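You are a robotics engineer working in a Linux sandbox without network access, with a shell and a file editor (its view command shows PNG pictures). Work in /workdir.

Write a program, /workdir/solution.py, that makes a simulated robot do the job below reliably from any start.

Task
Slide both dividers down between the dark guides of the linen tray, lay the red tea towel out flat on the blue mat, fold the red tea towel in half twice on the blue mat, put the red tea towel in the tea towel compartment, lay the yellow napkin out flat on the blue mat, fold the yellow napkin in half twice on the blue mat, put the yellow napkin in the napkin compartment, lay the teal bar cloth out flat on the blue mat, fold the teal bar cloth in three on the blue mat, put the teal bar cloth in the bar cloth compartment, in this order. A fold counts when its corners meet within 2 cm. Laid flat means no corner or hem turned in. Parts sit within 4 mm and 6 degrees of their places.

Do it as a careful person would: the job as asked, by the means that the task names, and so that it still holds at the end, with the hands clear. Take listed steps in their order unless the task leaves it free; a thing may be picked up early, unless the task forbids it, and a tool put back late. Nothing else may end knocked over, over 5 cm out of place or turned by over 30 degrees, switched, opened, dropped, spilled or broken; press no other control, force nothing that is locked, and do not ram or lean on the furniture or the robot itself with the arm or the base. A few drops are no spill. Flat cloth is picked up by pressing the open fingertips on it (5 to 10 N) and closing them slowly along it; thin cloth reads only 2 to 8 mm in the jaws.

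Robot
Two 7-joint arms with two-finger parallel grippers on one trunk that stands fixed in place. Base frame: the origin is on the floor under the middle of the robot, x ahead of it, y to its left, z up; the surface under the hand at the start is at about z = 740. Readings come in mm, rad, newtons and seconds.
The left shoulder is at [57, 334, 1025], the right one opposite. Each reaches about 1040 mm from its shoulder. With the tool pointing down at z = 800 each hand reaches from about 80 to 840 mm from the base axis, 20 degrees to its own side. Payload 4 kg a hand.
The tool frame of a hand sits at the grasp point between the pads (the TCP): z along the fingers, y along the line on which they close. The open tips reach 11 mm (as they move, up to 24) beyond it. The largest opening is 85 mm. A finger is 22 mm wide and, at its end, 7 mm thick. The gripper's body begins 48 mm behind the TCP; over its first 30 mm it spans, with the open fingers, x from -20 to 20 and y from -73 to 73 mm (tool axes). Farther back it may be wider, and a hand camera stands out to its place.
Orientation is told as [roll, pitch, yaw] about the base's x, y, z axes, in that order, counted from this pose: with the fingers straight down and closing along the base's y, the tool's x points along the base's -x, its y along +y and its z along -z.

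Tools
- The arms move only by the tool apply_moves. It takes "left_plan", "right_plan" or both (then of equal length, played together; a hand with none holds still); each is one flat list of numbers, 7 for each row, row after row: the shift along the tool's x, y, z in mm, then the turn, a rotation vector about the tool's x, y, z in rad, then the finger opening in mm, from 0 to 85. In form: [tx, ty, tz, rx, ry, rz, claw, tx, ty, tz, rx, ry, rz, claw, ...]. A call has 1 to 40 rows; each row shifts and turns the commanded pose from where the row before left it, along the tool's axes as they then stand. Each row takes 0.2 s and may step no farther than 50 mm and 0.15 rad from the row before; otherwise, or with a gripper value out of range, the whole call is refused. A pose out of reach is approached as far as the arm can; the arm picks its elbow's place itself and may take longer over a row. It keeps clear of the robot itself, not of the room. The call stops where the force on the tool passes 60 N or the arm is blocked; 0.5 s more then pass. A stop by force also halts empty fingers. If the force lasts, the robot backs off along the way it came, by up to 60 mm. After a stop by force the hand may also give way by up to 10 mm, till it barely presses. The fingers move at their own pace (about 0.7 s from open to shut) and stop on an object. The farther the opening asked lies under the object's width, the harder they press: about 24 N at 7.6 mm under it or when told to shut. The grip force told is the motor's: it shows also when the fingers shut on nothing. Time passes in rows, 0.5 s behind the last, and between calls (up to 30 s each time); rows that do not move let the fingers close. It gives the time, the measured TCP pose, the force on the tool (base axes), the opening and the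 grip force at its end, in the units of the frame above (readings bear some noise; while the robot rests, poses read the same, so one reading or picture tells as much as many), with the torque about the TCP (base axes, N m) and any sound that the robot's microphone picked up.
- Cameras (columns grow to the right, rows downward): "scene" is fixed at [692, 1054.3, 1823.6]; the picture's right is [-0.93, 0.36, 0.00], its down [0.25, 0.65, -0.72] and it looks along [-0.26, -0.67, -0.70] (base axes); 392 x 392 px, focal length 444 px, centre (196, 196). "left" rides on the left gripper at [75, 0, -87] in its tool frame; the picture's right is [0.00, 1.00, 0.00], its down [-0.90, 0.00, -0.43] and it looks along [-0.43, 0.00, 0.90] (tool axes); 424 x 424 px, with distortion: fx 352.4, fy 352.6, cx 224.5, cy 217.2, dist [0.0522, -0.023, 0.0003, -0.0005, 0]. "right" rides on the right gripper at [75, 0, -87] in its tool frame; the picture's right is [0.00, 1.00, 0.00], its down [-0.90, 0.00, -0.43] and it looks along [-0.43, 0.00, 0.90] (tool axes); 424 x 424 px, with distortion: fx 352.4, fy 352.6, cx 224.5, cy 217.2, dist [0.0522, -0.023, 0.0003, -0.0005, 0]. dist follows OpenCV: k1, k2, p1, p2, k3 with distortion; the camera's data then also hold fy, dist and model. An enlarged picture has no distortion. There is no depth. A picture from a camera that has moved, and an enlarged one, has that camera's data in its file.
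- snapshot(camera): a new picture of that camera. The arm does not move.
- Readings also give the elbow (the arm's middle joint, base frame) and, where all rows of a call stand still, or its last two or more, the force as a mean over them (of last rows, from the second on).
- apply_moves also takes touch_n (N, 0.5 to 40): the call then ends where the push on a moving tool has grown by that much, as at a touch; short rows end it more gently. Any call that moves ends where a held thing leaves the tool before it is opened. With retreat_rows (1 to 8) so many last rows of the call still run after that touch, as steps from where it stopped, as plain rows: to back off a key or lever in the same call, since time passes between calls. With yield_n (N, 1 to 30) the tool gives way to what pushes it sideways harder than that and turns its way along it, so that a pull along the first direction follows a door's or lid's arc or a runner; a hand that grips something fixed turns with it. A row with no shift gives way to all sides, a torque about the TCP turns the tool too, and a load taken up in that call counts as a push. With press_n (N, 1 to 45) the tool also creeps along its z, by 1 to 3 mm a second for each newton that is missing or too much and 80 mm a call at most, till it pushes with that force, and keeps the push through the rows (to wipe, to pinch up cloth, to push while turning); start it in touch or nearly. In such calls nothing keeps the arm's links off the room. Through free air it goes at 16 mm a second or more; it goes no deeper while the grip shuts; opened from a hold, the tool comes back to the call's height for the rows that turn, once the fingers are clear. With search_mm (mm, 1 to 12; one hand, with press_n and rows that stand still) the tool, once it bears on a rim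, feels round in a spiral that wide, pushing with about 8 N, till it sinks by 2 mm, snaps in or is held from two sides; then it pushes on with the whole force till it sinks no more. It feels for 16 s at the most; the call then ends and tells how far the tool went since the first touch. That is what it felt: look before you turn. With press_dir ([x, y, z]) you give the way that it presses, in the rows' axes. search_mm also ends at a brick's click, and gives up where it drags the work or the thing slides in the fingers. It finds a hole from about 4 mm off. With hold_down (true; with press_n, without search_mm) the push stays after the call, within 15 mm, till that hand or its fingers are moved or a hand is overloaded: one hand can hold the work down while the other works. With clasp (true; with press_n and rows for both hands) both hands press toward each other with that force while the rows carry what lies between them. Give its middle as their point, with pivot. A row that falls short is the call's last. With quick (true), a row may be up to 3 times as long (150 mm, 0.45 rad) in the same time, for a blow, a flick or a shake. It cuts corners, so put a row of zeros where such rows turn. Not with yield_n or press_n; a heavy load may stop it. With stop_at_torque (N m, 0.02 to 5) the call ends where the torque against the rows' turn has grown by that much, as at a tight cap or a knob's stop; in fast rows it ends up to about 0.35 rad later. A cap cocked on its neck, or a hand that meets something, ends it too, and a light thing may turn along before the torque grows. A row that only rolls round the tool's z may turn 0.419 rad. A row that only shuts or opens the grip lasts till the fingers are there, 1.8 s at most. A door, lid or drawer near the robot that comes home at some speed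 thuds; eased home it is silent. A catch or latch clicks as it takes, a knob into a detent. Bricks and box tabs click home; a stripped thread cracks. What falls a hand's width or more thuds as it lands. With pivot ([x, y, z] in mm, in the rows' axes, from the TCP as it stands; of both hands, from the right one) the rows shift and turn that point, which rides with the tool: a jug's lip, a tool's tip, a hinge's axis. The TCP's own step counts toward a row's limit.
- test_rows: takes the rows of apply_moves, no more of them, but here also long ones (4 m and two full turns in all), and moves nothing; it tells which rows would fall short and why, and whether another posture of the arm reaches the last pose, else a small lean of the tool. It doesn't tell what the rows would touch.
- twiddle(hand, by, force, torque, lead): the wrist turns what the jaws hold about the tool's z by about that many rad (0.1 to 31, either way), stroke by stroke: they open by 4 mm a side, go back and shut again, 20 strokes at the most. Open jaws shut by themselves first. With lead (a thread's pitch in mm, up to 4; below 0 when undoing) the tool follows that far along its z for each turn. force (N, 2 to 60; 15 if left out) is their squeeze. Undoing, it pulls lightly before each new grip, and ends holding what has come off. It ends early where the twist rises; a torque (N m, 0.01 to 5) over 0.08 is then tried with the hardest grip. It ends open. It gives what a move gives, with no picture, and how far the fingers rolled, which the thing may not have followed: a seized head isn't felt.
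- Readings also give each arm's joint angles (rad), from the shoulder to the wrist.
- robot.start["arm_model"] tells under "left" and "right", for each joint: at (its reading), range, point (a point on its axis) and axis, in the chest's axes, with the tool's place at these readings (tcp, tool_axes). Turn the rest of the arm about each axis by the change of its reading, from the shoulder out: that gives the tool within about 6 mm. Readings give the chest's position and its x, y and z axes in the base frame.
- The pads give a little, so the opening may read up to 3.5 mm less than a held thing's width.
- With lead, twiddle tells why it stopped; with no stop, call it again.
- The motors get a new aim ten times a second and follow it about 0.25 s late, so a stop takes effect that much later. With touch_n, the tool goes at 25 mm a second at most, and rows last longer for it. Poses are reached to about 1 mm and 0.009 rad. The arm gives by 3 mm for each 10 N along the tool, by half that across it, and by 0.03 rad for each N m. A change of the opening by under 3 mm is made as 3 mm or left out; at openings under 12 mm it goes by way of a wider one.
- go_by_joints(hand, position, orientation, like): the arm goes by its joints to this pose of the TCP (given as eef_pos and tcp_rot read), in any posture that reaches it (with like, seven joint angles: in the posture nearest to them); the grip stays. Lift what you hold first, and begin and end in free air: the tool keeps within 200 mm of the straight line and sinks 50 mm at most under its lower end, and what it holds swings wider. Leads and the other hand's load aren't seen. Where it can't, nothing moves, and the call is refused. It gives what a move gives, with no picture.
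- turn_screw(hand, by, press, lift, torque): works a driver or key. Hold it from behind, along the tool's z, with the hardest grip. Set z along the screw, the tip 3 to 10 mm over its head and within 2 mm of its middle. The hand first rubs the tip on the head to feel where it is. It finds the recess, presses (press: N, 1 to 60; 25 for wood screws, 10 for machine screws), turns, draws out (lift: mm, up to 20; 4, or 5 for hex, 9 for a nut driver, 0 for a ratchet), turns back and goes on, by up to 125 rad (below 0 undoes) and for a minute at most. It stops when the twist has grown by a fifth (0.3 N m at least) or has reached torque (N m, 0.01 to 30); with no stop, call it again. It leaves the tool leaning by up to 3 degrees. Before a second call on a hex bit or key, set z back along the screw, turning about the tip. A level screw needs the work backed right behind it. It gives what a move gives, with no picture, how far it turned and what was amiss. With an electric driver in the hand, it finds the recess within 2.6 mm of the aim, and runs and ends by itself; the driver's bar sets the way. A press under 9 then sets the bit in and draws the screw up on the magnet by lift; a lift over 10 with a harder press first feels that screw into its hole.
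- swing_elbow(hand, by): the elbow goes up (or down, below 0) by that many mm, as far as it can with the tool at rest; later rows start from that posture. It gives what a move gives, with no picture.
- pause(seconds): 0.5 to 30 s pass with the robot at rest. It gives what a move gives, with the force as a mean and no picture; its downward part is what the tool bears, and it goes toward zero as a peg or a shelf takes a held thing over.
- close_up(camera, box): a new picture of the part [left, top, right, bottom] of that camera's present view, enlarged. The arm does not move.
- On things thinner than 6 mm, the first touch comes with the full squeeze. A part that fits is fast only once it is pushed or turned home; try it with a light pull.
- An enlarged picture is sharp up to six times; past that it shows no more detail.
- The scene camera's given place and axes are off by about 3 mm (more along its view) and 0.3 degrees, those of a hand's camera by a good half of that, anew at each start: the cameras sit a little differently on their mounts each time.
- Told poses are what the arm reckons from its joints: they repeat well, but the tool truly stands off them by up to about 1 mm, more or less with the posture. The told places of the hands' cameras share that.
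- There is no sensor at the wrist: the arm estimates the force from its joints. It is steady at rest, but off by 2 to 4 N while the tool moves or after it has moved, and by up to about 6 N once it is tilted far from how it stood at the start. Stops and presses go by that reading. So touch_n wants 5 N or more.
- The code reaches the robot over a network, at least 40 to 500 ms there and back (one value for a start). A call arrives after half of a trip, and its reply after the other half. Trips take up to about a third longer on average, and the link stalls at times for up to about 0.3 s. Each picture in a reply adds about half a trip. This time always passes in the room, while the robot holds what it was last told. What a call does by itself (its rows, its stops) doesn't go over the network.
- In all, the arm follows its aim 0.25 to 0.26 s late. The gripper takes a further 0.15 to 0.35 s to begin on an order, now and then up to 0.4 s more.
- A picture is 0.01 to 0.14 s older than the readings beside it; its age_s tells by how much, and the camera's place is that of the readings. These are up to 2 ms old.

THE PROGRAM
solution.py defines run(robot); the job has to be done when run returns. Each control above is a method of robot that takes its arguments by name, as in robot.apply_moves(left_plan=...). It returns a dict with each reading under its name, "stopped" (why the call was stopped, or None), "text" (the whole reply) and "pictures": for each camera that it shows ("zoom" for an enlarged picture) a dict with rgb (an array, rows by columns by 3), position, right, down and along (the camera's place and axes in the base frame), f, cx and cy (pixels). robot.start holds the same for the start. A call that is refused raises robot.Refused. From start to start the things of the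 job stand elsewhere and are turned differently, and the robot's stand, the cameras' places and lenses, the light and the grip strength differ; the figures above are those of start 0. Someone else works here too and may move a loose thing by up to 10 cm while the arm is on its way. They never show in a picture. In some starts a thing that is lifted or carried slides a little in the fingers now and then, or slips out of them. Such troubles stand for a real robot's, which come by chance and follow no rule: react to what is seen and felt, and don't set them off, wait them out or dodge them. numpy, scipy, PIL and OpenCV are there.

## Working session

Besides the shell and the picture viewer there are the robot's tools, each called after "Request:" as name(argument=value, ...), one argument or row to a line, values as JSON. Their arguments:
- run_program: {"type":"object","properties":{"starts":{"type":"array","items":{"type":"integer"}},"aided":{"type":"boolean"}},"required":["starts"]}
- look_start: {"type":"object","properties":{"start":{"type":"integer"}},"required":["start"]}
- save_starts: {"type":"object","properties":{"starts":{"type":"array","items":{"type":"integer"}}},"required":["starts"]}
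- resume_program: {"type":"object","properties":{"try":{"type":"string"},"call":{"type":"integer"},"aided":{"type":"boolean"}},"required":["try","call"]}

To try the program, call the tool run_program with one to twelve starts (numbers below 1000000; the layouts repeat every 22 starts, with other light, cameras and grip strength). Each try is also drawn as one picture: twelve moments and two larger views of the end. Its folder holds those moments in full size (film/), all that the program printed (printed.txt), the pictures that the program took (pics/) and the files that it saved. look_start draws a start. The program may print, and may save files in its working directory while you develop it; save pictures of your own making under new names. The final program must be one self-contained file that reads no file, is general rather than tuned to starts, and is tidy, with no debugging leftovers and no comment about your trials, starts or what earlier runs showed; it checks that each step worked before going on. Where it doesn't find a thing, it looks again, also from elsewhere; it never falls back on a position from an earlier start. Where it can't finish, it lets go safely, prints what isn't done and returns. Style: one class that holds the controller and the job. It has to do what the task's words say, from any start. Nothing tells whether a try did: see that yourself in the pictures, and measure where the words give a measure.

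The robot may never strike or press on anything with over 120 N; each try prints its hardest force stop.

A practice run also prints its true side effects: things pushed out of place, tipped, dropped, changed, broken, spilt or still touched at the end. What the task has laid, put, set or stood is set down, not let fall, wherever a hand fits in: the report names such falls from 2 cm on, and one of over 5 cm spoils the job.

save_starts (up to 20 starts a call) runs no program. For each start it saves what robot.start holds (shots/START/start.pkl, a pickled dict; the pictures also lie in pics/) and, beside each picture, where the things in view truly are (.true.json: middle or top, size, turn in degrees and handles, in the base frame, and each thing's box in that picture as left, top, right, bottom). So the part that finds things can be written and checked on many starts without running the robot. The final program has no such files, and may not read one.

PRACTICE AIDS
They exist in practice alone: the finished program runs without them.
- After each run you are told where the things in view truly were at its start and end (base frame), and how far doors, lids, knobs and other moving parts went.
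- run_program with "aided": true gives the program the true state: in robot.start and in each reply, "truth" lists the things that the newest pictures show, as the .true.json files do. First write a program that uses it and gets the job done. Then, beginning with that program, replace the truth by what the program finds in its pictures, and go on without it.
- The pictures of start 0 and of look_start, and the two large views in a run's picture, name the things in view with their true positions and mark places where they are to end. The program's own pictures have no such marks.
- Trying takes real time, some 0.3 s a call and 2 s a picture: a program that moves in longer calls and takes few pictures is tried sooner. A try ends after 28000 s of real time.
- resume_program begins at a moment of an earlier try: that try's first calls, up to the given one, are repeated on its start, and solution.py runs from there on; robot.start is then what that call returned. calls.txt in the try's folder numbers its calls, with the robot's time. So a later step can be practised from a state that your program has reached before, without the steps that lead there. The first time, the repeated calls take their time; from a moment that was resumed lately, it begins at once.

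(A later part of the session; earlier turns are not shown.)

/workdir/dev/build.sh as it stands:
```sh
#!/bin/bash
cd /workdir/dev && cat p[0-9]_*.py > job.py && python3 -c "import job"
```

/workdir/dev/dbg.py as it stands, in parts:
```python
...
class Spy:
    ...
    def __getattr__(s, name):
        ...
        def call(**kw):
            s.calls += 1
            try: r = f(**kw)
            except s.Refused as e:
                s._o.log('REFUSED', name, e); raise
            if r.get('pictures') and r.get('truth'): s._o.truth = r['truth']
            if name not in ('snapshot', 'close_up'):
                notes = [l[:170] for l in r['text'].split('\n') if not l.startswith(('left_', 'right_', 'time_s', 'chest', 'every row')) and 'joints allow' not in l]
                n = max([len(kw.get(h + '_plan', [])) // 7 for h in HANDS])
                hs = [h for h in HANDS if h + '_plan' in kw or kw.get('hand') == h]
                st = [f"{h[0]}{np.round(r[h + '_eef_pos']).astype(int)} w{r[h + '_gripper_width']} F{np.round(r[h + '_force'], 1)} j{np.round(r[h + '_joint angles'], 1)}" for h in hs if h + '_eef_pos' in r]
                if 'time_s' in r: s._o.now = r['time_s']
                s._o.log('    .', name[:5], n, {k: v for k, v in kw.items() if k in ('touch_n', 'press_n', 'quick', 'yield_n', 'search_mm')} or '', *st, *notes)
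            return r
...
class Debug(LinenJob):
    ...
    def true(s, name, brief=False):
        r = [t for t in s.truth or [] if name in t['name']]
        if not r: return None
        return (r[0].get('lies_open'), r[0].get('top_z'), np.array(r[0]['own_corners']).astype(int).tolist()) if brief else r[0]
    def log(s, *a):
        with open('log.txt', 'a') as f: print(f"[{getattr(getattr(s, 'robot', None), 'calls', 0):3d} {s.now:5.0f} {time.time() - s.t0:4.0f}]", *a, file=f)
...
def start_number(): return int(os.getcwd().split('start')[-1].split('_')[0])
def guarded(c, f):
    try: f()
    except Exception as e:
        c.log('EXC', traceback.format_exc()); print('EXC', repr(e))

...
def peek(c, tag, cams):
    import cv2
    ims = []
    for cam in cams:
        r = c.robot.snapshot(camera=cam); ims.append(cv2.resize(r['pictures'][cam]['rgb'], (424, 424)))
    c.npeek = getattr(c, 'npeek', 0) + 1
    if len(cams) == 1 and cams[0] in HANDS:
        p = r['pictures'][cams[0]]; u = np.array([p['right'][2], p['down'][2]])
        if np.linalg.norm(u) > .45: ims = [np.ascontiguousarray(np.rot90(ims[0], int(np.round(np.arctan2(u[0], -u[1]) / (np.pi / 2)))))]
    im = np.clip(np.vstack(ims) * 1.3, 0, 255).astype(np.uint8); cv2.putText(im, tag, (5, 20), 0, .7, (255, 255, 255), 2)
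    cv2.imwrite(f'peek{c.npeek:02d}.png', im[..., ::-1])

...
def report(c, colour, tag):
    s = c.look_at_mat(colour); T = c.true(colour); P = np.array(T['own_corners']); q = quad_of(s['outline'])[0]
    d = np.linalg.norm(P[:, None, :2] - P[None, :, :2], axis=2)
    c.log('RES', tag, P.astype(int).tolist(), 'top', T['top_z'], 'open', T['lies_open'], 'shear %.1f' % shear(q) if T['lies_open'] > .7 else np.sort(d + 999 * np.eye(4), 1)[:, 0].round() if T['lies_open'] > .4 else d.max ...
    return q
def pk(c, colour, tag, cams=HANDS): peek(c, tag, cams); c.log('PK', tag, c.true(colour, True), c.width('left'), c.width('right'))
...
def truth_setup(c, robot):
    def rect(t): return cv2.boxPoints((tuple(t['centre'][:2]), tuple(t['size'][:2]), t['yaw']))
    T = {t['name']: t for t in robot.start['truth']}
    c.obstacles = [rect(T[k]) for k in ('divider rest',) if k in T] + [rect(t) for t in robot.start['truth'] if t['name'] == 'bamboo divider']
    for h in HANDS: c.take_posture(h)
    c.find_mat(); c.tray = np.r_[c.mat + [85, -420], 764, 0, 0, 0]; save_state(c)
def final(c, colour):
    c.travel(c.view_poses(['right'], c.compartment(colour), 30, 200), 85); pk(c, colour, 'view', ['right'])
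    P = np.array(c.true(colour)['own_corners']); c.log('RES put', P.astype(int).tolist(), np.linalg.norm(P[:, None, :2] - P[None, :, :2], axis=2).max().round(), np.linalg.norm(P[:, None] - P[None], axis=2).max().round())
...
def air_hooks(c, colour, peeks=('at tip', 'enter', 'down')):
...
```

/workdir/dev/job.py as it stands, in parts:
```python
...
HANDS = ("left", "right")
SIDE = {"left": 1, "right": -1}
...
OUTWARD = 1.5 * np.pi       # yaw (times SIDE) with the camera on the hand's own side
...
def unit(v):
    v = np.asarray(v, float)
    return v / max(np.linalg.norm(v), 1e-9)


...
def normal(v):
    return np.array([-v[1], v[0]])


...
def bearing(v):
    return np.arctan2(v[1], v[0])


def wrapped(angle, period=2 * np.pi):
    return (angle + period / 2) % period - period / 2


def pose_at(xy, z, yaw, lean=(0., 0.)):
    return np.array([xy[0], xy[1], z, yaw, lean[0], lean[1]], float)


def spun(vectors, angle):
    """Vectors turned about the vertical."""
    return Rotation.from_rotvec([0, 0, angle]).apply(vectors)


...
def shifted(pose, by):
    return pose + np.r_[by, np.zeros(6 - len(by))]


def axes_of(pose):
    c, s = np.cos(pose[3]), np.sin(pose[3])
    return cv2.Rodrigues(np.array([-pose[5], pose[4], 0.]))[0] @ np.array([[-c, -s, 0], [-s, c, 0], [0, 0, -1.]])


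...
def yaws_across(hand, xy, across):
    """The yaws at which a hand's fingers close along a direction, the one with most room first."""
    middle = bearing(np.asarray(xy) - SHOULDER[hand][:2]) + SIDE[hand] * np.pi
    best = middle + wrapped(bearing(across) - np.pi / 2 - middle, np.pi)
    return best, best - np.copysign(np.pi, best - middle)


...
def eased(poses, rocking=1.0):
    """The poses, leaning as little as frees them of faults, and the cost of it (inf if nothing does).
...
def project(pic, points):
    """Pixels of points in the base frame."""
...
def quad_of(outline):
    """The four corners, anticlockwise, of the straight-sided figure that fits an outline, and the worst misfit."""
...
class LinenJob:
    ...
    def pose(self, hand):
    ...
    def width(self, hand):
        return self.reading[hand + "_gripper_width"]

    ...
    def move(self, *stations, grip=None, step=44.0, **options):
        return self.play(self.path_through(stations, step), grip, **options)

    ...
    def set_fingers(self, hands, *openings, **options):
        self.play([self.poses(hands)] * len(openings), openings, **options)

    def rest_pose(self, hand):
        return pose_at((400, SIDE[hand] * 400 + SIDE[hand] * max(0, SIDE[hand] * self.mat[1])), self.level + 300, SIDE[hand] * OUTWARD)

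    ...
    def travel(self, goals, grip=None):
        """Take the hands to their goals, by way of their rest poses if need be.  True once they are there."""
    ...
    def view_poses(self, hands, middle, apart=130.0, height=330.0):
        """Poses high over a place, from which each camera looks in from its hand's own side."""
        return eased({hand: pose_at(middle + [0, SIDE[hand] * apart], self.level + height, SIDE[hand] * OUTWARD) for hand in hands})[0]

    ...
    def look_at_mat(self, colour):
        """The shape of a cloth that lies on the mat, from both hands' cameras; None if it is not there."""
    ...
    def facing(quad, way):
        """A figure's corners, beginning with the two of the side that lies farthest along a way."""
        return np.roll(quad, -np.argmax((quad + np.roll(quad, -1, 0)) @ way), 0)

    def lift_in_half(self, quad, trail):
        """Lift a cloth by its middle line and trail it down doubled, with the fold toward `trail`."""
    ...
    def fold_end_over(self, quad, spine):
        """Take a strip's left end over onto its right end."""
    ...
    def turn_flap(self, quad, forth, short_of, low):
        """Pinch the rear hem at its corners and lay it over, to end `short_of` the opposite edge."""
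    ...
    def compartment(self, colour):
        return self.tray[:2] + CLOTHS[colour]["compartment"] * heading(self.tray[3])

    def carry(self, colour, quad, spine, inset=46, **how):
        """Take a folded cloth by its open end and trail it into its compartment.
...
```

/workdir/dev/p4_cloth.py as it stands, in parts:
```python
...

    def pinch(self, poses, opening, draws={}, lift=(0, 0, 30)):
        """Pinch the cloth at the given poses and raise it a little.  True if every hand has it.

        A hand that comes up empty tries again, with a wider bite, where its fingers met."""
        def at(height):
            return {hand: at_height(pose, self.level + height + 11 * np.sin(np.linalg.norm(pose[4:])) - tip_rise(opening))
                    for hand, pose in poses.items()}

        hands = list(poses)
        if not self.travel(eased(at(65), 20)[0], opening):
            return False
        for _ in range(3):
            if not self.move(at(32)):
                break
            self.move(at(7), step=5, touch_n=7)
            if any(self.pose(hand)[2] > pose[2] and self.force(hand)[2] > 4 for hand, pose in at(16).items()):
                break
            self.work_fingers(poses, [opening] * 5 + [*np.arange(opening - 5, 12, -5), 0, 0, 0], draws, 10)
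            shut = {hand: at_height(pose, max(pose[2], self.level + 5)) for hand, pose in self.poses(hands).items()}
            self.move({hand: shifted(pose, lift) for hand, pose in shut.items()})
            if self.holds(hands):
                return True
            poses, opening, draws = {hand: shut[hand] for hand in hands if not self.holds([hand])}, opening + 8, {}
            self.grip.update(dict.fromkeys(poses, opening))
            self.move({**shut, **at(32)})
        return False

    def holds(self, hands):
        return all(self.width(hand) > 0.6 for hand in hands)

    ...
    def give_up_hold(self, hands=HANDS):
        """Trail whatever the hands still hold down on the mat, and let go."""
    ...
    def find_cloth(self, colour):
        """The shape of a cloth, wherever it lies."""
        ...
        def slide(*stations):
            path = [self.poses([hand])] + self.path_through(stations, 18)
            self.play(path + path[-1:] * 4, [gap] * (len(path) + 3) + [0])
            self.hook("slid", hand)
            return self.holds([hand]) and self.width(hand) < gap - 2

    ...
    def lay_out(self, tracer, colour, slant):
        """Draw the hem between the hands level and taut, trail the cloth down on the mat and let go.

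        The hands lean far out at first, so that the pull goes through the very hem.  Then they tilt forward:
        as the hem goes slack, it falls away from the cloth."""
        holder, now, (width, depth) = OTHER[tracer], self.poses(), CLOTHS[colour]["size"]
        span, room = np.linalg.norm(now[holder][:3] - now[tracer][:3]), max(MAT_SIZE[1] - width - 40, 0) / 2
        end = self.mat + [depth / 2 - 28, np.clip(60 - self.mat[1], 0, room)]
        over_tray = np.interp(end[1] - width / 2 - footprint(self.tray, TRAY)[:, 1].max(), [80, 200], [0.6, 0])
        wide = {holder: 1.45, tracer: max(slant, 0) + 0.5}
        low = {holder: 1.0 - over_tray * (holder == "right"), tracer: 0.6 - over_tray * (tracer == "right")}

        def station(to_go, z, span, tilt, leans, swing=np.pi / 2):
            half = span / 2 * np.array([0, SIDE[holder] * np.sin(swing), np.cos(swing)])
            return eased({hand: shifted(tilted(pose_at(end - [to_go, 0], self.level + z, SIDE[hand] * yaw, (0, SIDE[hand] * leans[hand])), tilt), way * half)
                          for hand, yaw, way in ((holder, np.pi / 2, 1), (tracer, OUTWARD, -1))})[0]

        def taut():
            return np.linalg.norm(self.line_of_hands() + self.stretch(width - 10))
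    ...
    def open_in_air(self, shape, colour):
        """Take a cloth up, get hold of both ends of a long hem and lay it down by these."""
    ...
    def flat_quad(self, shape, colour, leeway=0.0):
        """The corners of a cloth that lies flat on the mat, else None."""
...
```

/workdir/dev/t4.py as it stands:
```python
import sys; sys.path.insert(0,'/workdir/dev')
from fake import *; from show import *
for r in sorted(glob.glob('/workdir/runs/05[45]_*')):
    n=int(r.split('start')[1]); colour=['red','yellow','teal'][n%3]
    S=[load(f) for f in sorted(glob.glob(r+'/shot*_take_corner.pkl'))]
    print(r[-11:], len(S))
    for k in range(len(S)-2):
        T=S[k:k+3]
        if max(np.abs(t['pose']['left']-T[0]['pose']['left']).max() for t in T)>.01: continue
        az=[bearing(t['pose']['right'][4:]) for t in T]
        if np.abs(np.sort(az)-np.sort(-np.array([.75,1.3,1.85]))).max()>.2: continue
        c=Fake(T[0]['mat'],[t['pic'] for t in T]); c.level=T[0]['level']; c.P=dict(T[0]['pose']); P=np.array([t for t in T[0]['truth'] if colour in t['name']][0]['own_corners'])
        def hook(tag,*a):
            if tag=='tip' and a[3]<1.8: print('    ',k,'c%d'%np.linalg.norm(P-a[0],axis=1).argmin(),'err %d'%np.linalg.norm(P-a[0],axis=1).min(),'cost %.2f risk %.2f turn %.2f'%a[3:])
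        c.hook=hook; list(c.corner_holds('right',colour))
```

```bash
cd /workdir && sed -i 's/\[80, 200\], \[0.6, 0\])/[80, 200], [0.45, 0])/; s/low = {holder: 1.0 - over_tray \* (holder == "right"), tracer: 0.6 - over_tray/low = {holder: 0.8 - over_tray * (holder == "right"), tracer: 0.45 - over_tray/' dev/p4_cloth.py && dev/build.sh && python3 dev/fake.py | grep -E "lay_out|REF" | sort | uniq | head -20; sed -i 's/for t in T)>.01/for t in T)>1/' dev/t4.py; python3 dev/t4.py
```

```text
    lay_out [0. 0. 0. 0. 0. 0. 0.] room 0.77 low 9 tray 43
    lay_out [0. 0. 0. 0. 0. 0. 0.] room 0.95 low 22 tray 19
    lay_out [0. 0. 0. 0. 0. 0. 0.] room 0.99 low 9 tray 41
    lay_out [0. 0. 0. 0. 0. 0. 0.] room 1.06 low 9 tray 43
    lay_out [0. 0. 0. 0. 0. 0. 0.] room 1.06 low 9 tray 68
    lay_out [0. 0. 0. 0. 0. 0. 0.] room 1.09 low 9 tray 78
    lay_out [0. 0. 0. 0. 0. 0. 0.] room 1.10 low 22 tray 19
    lay_out [0. 0. 0. 0. 0. 0. 0.] room 1.10 low 9 tray 68
    lay_out [0. 0. 0. 0. 0. 0. 0.] room 1.11 low 22 tray 19
    lay_out [0. 0. 0. 0. 0. 0. 0.] room 1.14 low 9 tray 78
    lay_out [0. 0. 0. 0. 0. 0. 0.] room 1.16 low 22 tray 19
    lay_out [0. 0. 0. 0. 0. 0. 0.] room 1.17 low 22 tray 19
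    lay_out [0. 0. 0. 0. 0. 0. 0.] room 1.21 low 9 tray 108
    lay_out [0. 0. 0. 0. 0. 0. 0.] room 1.23 low 9 tray 78
    lay_out [0. 0. 0. 0. 0. 0. 0.] room 1.30 low 9 tray 41
    lay_out [0. 0. 0. 0. 0. 0. 0.] room 1.32 low 9 tray 108
    lay_out [0. 0. 0. 0. 0. 0. 0.] room 1.35 low 9 tray 50
    lay_out [0. 0. 0. 0. 0. 0. 0.] room 1.45 low 9 tray 51
    lay_out [0. 0. 0. 0. 0. 0. 0.] room 1.61 low 17 tray 45
    lay_out [0. 0. 0. 0. 0. 0. 0.] room 1.67 low 27 tray 12
054_start54 5
     2 c1 err 2 cost 0.72 risk 0.35 turn -1.83
     2 c1 err 2 cost 0.95 risk 0.50 turn 1.31
054_start55 9
     6 c1 err 4 cost 1.12 risk 0.25 turn -0.37
054_start56 16
     6 c3 err 2 cost 1.79 risk 0.50 turn 1.89
     9 c3 err 1 cost 1.49 risk 0.30 turn -1.91
     9 c1 err 3 cost 1.14 risk 0.30 turn 1.97
     9 c1 err 3 cost 1.68 risk 0.40 turn -1.17
     13 c1 err 3 cost 0.89 risk 0.00 turn 3.09
     13 c1 err 3 cost 0.90 risk 0.00 turn -0.05
     13 c3 err 3 cost 1.46 risk 0.45 turn 2.69
     13 c3 err 3 cost 1.66 risk 0.45 turn -0.45
054_start57 11
     8 c2 err 2 cost 0.49 risk 0.35 turn -2.23
     8 c2 err 2 cost 1.37 risk 0.40 turn 0.91
054_start58 12
     3 c1 err 40 cost 1.49 risk 0.50 turn 1.89
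     6 c0 err 47 cost 1.78 risk 0.50 turn -1.17
     9 c0 err 1 cost 1.19 risk 0.65 turn -1.35
     9 c0 err 1 cost 0.53 risk 0.40 turn 1.79
054_start59 9
     3 c1 err 2 cost 1.59 risk 0.00 turn 0.03
     6 c1 err 1 cost 0.86 risk 0.40 turn -1.59
     6 c1 err 1 cost 1.34 risk 0.40 turn 1.55
055_start60 22
     2 c0 err 3 cost 1.35 risk 0.05 turn 2.77
     2 c0 err 3 cost 1.59 risk 0.05 turn -0.37
     5 c0 err 2 cost 0.69 risk 0.50 turn 1.81
     5 c0 err 2 cost 0.90 risk 0.50 turn -1.33
     19 c0 err 6 cost 1.18 risk 0.35 turn -1.67
     19 c0 err 6 cost 1.67 risk 0.45 turn 1.47
055_start61 9
     3 c1 err 5 cost 1.40 risk 0.40 turn -1.83
     3 c1 err 5 cost 1.60 risk 0.50 turn 1.31
     6 c0 err 4 cost 1.58 risk 0.30 turn -1.59
     6 c0 err 4 cost 0.81 risk 0.40 turn 1.55
055_start63 6
     3 c1 err 1 cost 1.38 risk 0.40 turn 1.97
     3 c1 err 1 cost 0.98 risk 0.35 turn -1.17
055_start64 6
     3 c0 err 5 cost 1.38 risk 0.40 turn -1.99
     3 c0 err 5 cost 1.42 risk 0.35 turn 1.15
     3 c3 err 1 cost 0.94 risk 0.35 turn 1.89
     3 c3 err 1 cost 1.34 risk 0.35 turn -1.25
055_start66 6
     3 c0 err 4 cost 0.85 risk 0.25 turn -1.09
     3 c0 err 70 cost 1.74 risk 0.35 turn 1.89
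055_start67 6
     3 c0 err 0 cost 1.03 risk 0.45 turn -1.99
     3 c0 err 0 cost 1.18 risk 0.40 turn 1.15
055_start69 9
     3 c1 err 4 cost 0.89 risk 0.00 turn 2.85
     3 c1 err 4 cost 1.21 risk 0.00 turn -0.29
     6 c1 err 0 cost 1.08 risk 0.25 turn -1.43
     6 c1 err 0 cost 0.75 risk 0.35 turn 1.71
055_start70 12
     9 c1 err 1 cost 1.35 risk 0.25 turn 0.99
```

```bash
cd /workdir && python3 - <<'P'
f='dev/p4_cloth.py'; s=open(f).read()
s=s.replace("def pinch(self, poses, opening, draws={}, lift=(0, 0, 30)):","def pinch(self, poses, opening, draws={}, lift=(0, 0, 30), pile=0.0):")
s=s.replace("self.level + height + 11 * np.sin","self.level + height + pile * (height > 10) + 11 * np.sin")
s=s.replace("for hand in hands if not self.holds([hand])}, opening + 8, {}","for hand in hands if not self.holds([hand])}, min(opening + 8, 85), {}")
open(f,'w').write(s)
P
dev/build.sh; cat > dev/teal.py <<'E'
from dbg import *
def zoom_scene(c, P, tag, half=45):
    pic = c.robot.start['pictures']['scene']; u = project(pic, np.array(P, float))
    box = [int(np.clip(v, 0, 391)) for v in (u[0] - half, u[1] - half, u[0] + half, u[1] + half)]
    r = c.robot.close_up(camera='scene', box=box); c.npeek = getattr(c, 'npeek', 0) + 1
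    im = np.clip(cv2.resize(r['pictures']['zoom']['rgb'], (424, 424)) * 1.3, 0, 255).astype(np.uint8); cv2.putText(im, tag, (5, 20), 0, .7, (255, 255, 255), 2)
    cv2.imwrite(f'peek{c.npeek:02d}.png', im[..., ::-1])
def teal_report(c, tag):
    s = c.look_at_mat('teal'); T = c.true('teal'); q = quad_of(s['outline'])[0]
    c.log('RES', tag, np.array(T['own_corners']).astype(int).tolist(), 'top', T['top_z'], 'quad', c.facing(q, -X).round().astype(int).tolist()); return q
def teal_carry(c, q, how):
    q = c.facing(q, -X); along = unit(q[1] - q[0]); along *= np.sign(along[1]); mid = q.mean(0); goal = c.compartment('teal'); turn = wrapped(-bearing(along) + np.pi / 2)
    if how in 'ab':
        across = normal(along) if how == 'a' else along
        poses = {'right': pose_at(mid, 0, yaws_across('right', mid, across)[0])}; opening = 85 if how == 'a' else 70; draws = {}
    elif how == 'c':
        poses = {h: pose_at(mid + SIDE[h] * 72 * along, 0, yaws_across(h, mid, along)[0], SIDE[h] * 0.15 * along) for h in HANDS}; opening = 56; draws = {h: -SIDE[h] * along for h in HANDS}
    else:
        spine = (q[2] + q[3]) / 2; out = unit(spine - mid)
        poses = {h: pose_at(spine - 17 * out + SIDE[h] * 75 * along, 0, SIDE[h] * OUTWARD - turn) for h in HANDS}; opening = 48; draws = {h: -out for h in HANDS}
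    ok = c.pinch(poses, opening, draws, pile=22); hands = list(poses); c.log('RES pinch', how, ok, [c.width(h) for h in hands])
    now = c.poses(hands); centre = np.mean([p[:2] for p in now.values()], 0)
    def at(xy, z): return eased({h: pose_at(xy + spun(np.r_[p[:2] - centre, 0], turn)[:2], c.level + z, p[3] + turn) for h, p in now.items()}, 0.8)[0]
    high = 170 if how in 'ab' else 140
    c.move(at(centre, high), step=25); zoom_scene(c, [*centre, c.level + high - 50], 'hang ' + how, 55); c.log('RES hang', c.true('teal', True))
    if how == 'd': c.move(at(goal - [32, 0], high), at(goal - [32, 0], 80), at(goal + [5, 0], 55), at(goal + [24, 0], 24), step=25)
    else: c.move(at(goal, high), at(goal, 24), step=25)
    zoom_scene(c, [*goal, c.level + 30], 'down ' + how)
    c.set_fingers(hands, {'a': 60, 'b': 70, 'c': 45, 'd': 30}[how]); c.move({h: shifted(c.pose(h), -80 * axes_of(c.pose(h))[:, 2]) for h in hands}, step=20)
    if len(hands) == 2: c.move({'left': c.rest_pose('left')})
    c.travel(c.view_poses(['right'], goal, 30, 200), 85); pk(c, 'teal', 'view', ['right'])
E
cat > solution.py <<'E'
import sys; sys.path.insert(0, '/workdir/dev')
from teal import *
def run(robot):
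    n = start_number(); c = Debug(robot); colour = ['red', 'yellow', 'teal'][n % 3]
    def go():
        truth_setup(c, robot); air_hooks(c, colour); shape = None
        while True:
            ok = c.open_in_air(shape or c.find_cloth(colour), colour); c.log('RES ok', ok, c.robot.calls)
            if not ok: c.give_up_hold()
            shape = c.look_at_mat(colour); q = shape and c.flat_quad(shape, colour); c.log('RES laid', q is not None, c.true(colour, True))
            if q is not None: break
            if c.now > 280: return
        c.hook = lambda *a: True
        if colour == 'teal':
            c.turn_flap(q, X, 91, 14); q = teal_report(c, 'flap1')
            c.turn_flap(q, -X, 5, 24); q = teal_report(c, 'flap2')
            return teal_carry(c, q, 'abcd'[n // 3 % 4])
        c.lift_in_half(q, X); q = report(c, colour, '1')
        c.fold_end_over(q, X); q = report(c, colour, '2')
        gap = 175 - (c.facing(q, -Y)[:2, 1].mean() - (c.mat[1] - 272))
        if gap > 10: c.slide(q, gap * Y); q = report(c, colour, 'slid')
        c.carry(colour, q, X, opening=56, bite=46, rock=0.2); final(c, colour)
    guarded(c, go)
E
grep -n "spine\|carry\|fold_end" runs/04[4-9]_*/solution.py | head -12
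```

```text
runs/044_start25/solution.py:5:    colour, spine = {25: ('yellow', -X), 28: ('red', X), 23: ('yellow', -X), 22: ('red', X)}[n]
runs/044_start25/solution.py:6:    hooks(c, colour, {'lift', 'in', 'held', ('carry', 'hang')})
runs/044_start25/solution.py:9:        c.fold_end_over(q, spine); q = report(c, colour, '2')
runs/044_start25/solution.py:12:        c.carry(colour, q, spine, opening=62, bite=46, rock=0.2); final(c, colour)
runs/045_start25/solution.py:3:def cycle(c, colour, q, spine, leans, inset, endz=15, **how):
runs/045_start25/solution.py:4:    ends = c.ends_of(q, -Y, spine)
runs/045_start25/solution.py:16:    colour, spine = {25: ('yellow', -X), 28: ('red', X), 23: ('yellow', -X), 22: ('red', X)}[n]
runs/045_start25/solution.py:17:    hooks(c, colour, {'in'}); c.stack.append('carry')
runs/045_start25/solution.py:21:            q = cycle(c, colour, q, spine, leans, 44, opening=56, bite=46, rock=0.2)
runs/046_start28/solution.py:5:    colour, spine = {25: ('yellow', -X), 28: ('red', X), 23: ('yellow', -X), 22: ('red', X)}[n]
runs/046_start28/solution.py:6:    hooks(c, colour, {'in', 'end', ('carry', 'held'), ('carry', 'lift'), ('carry', 'hang')})
runs/046_start28/solution.py:9:        c.fold_end_over(q, spine); q = report(c, colour, '2')
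```

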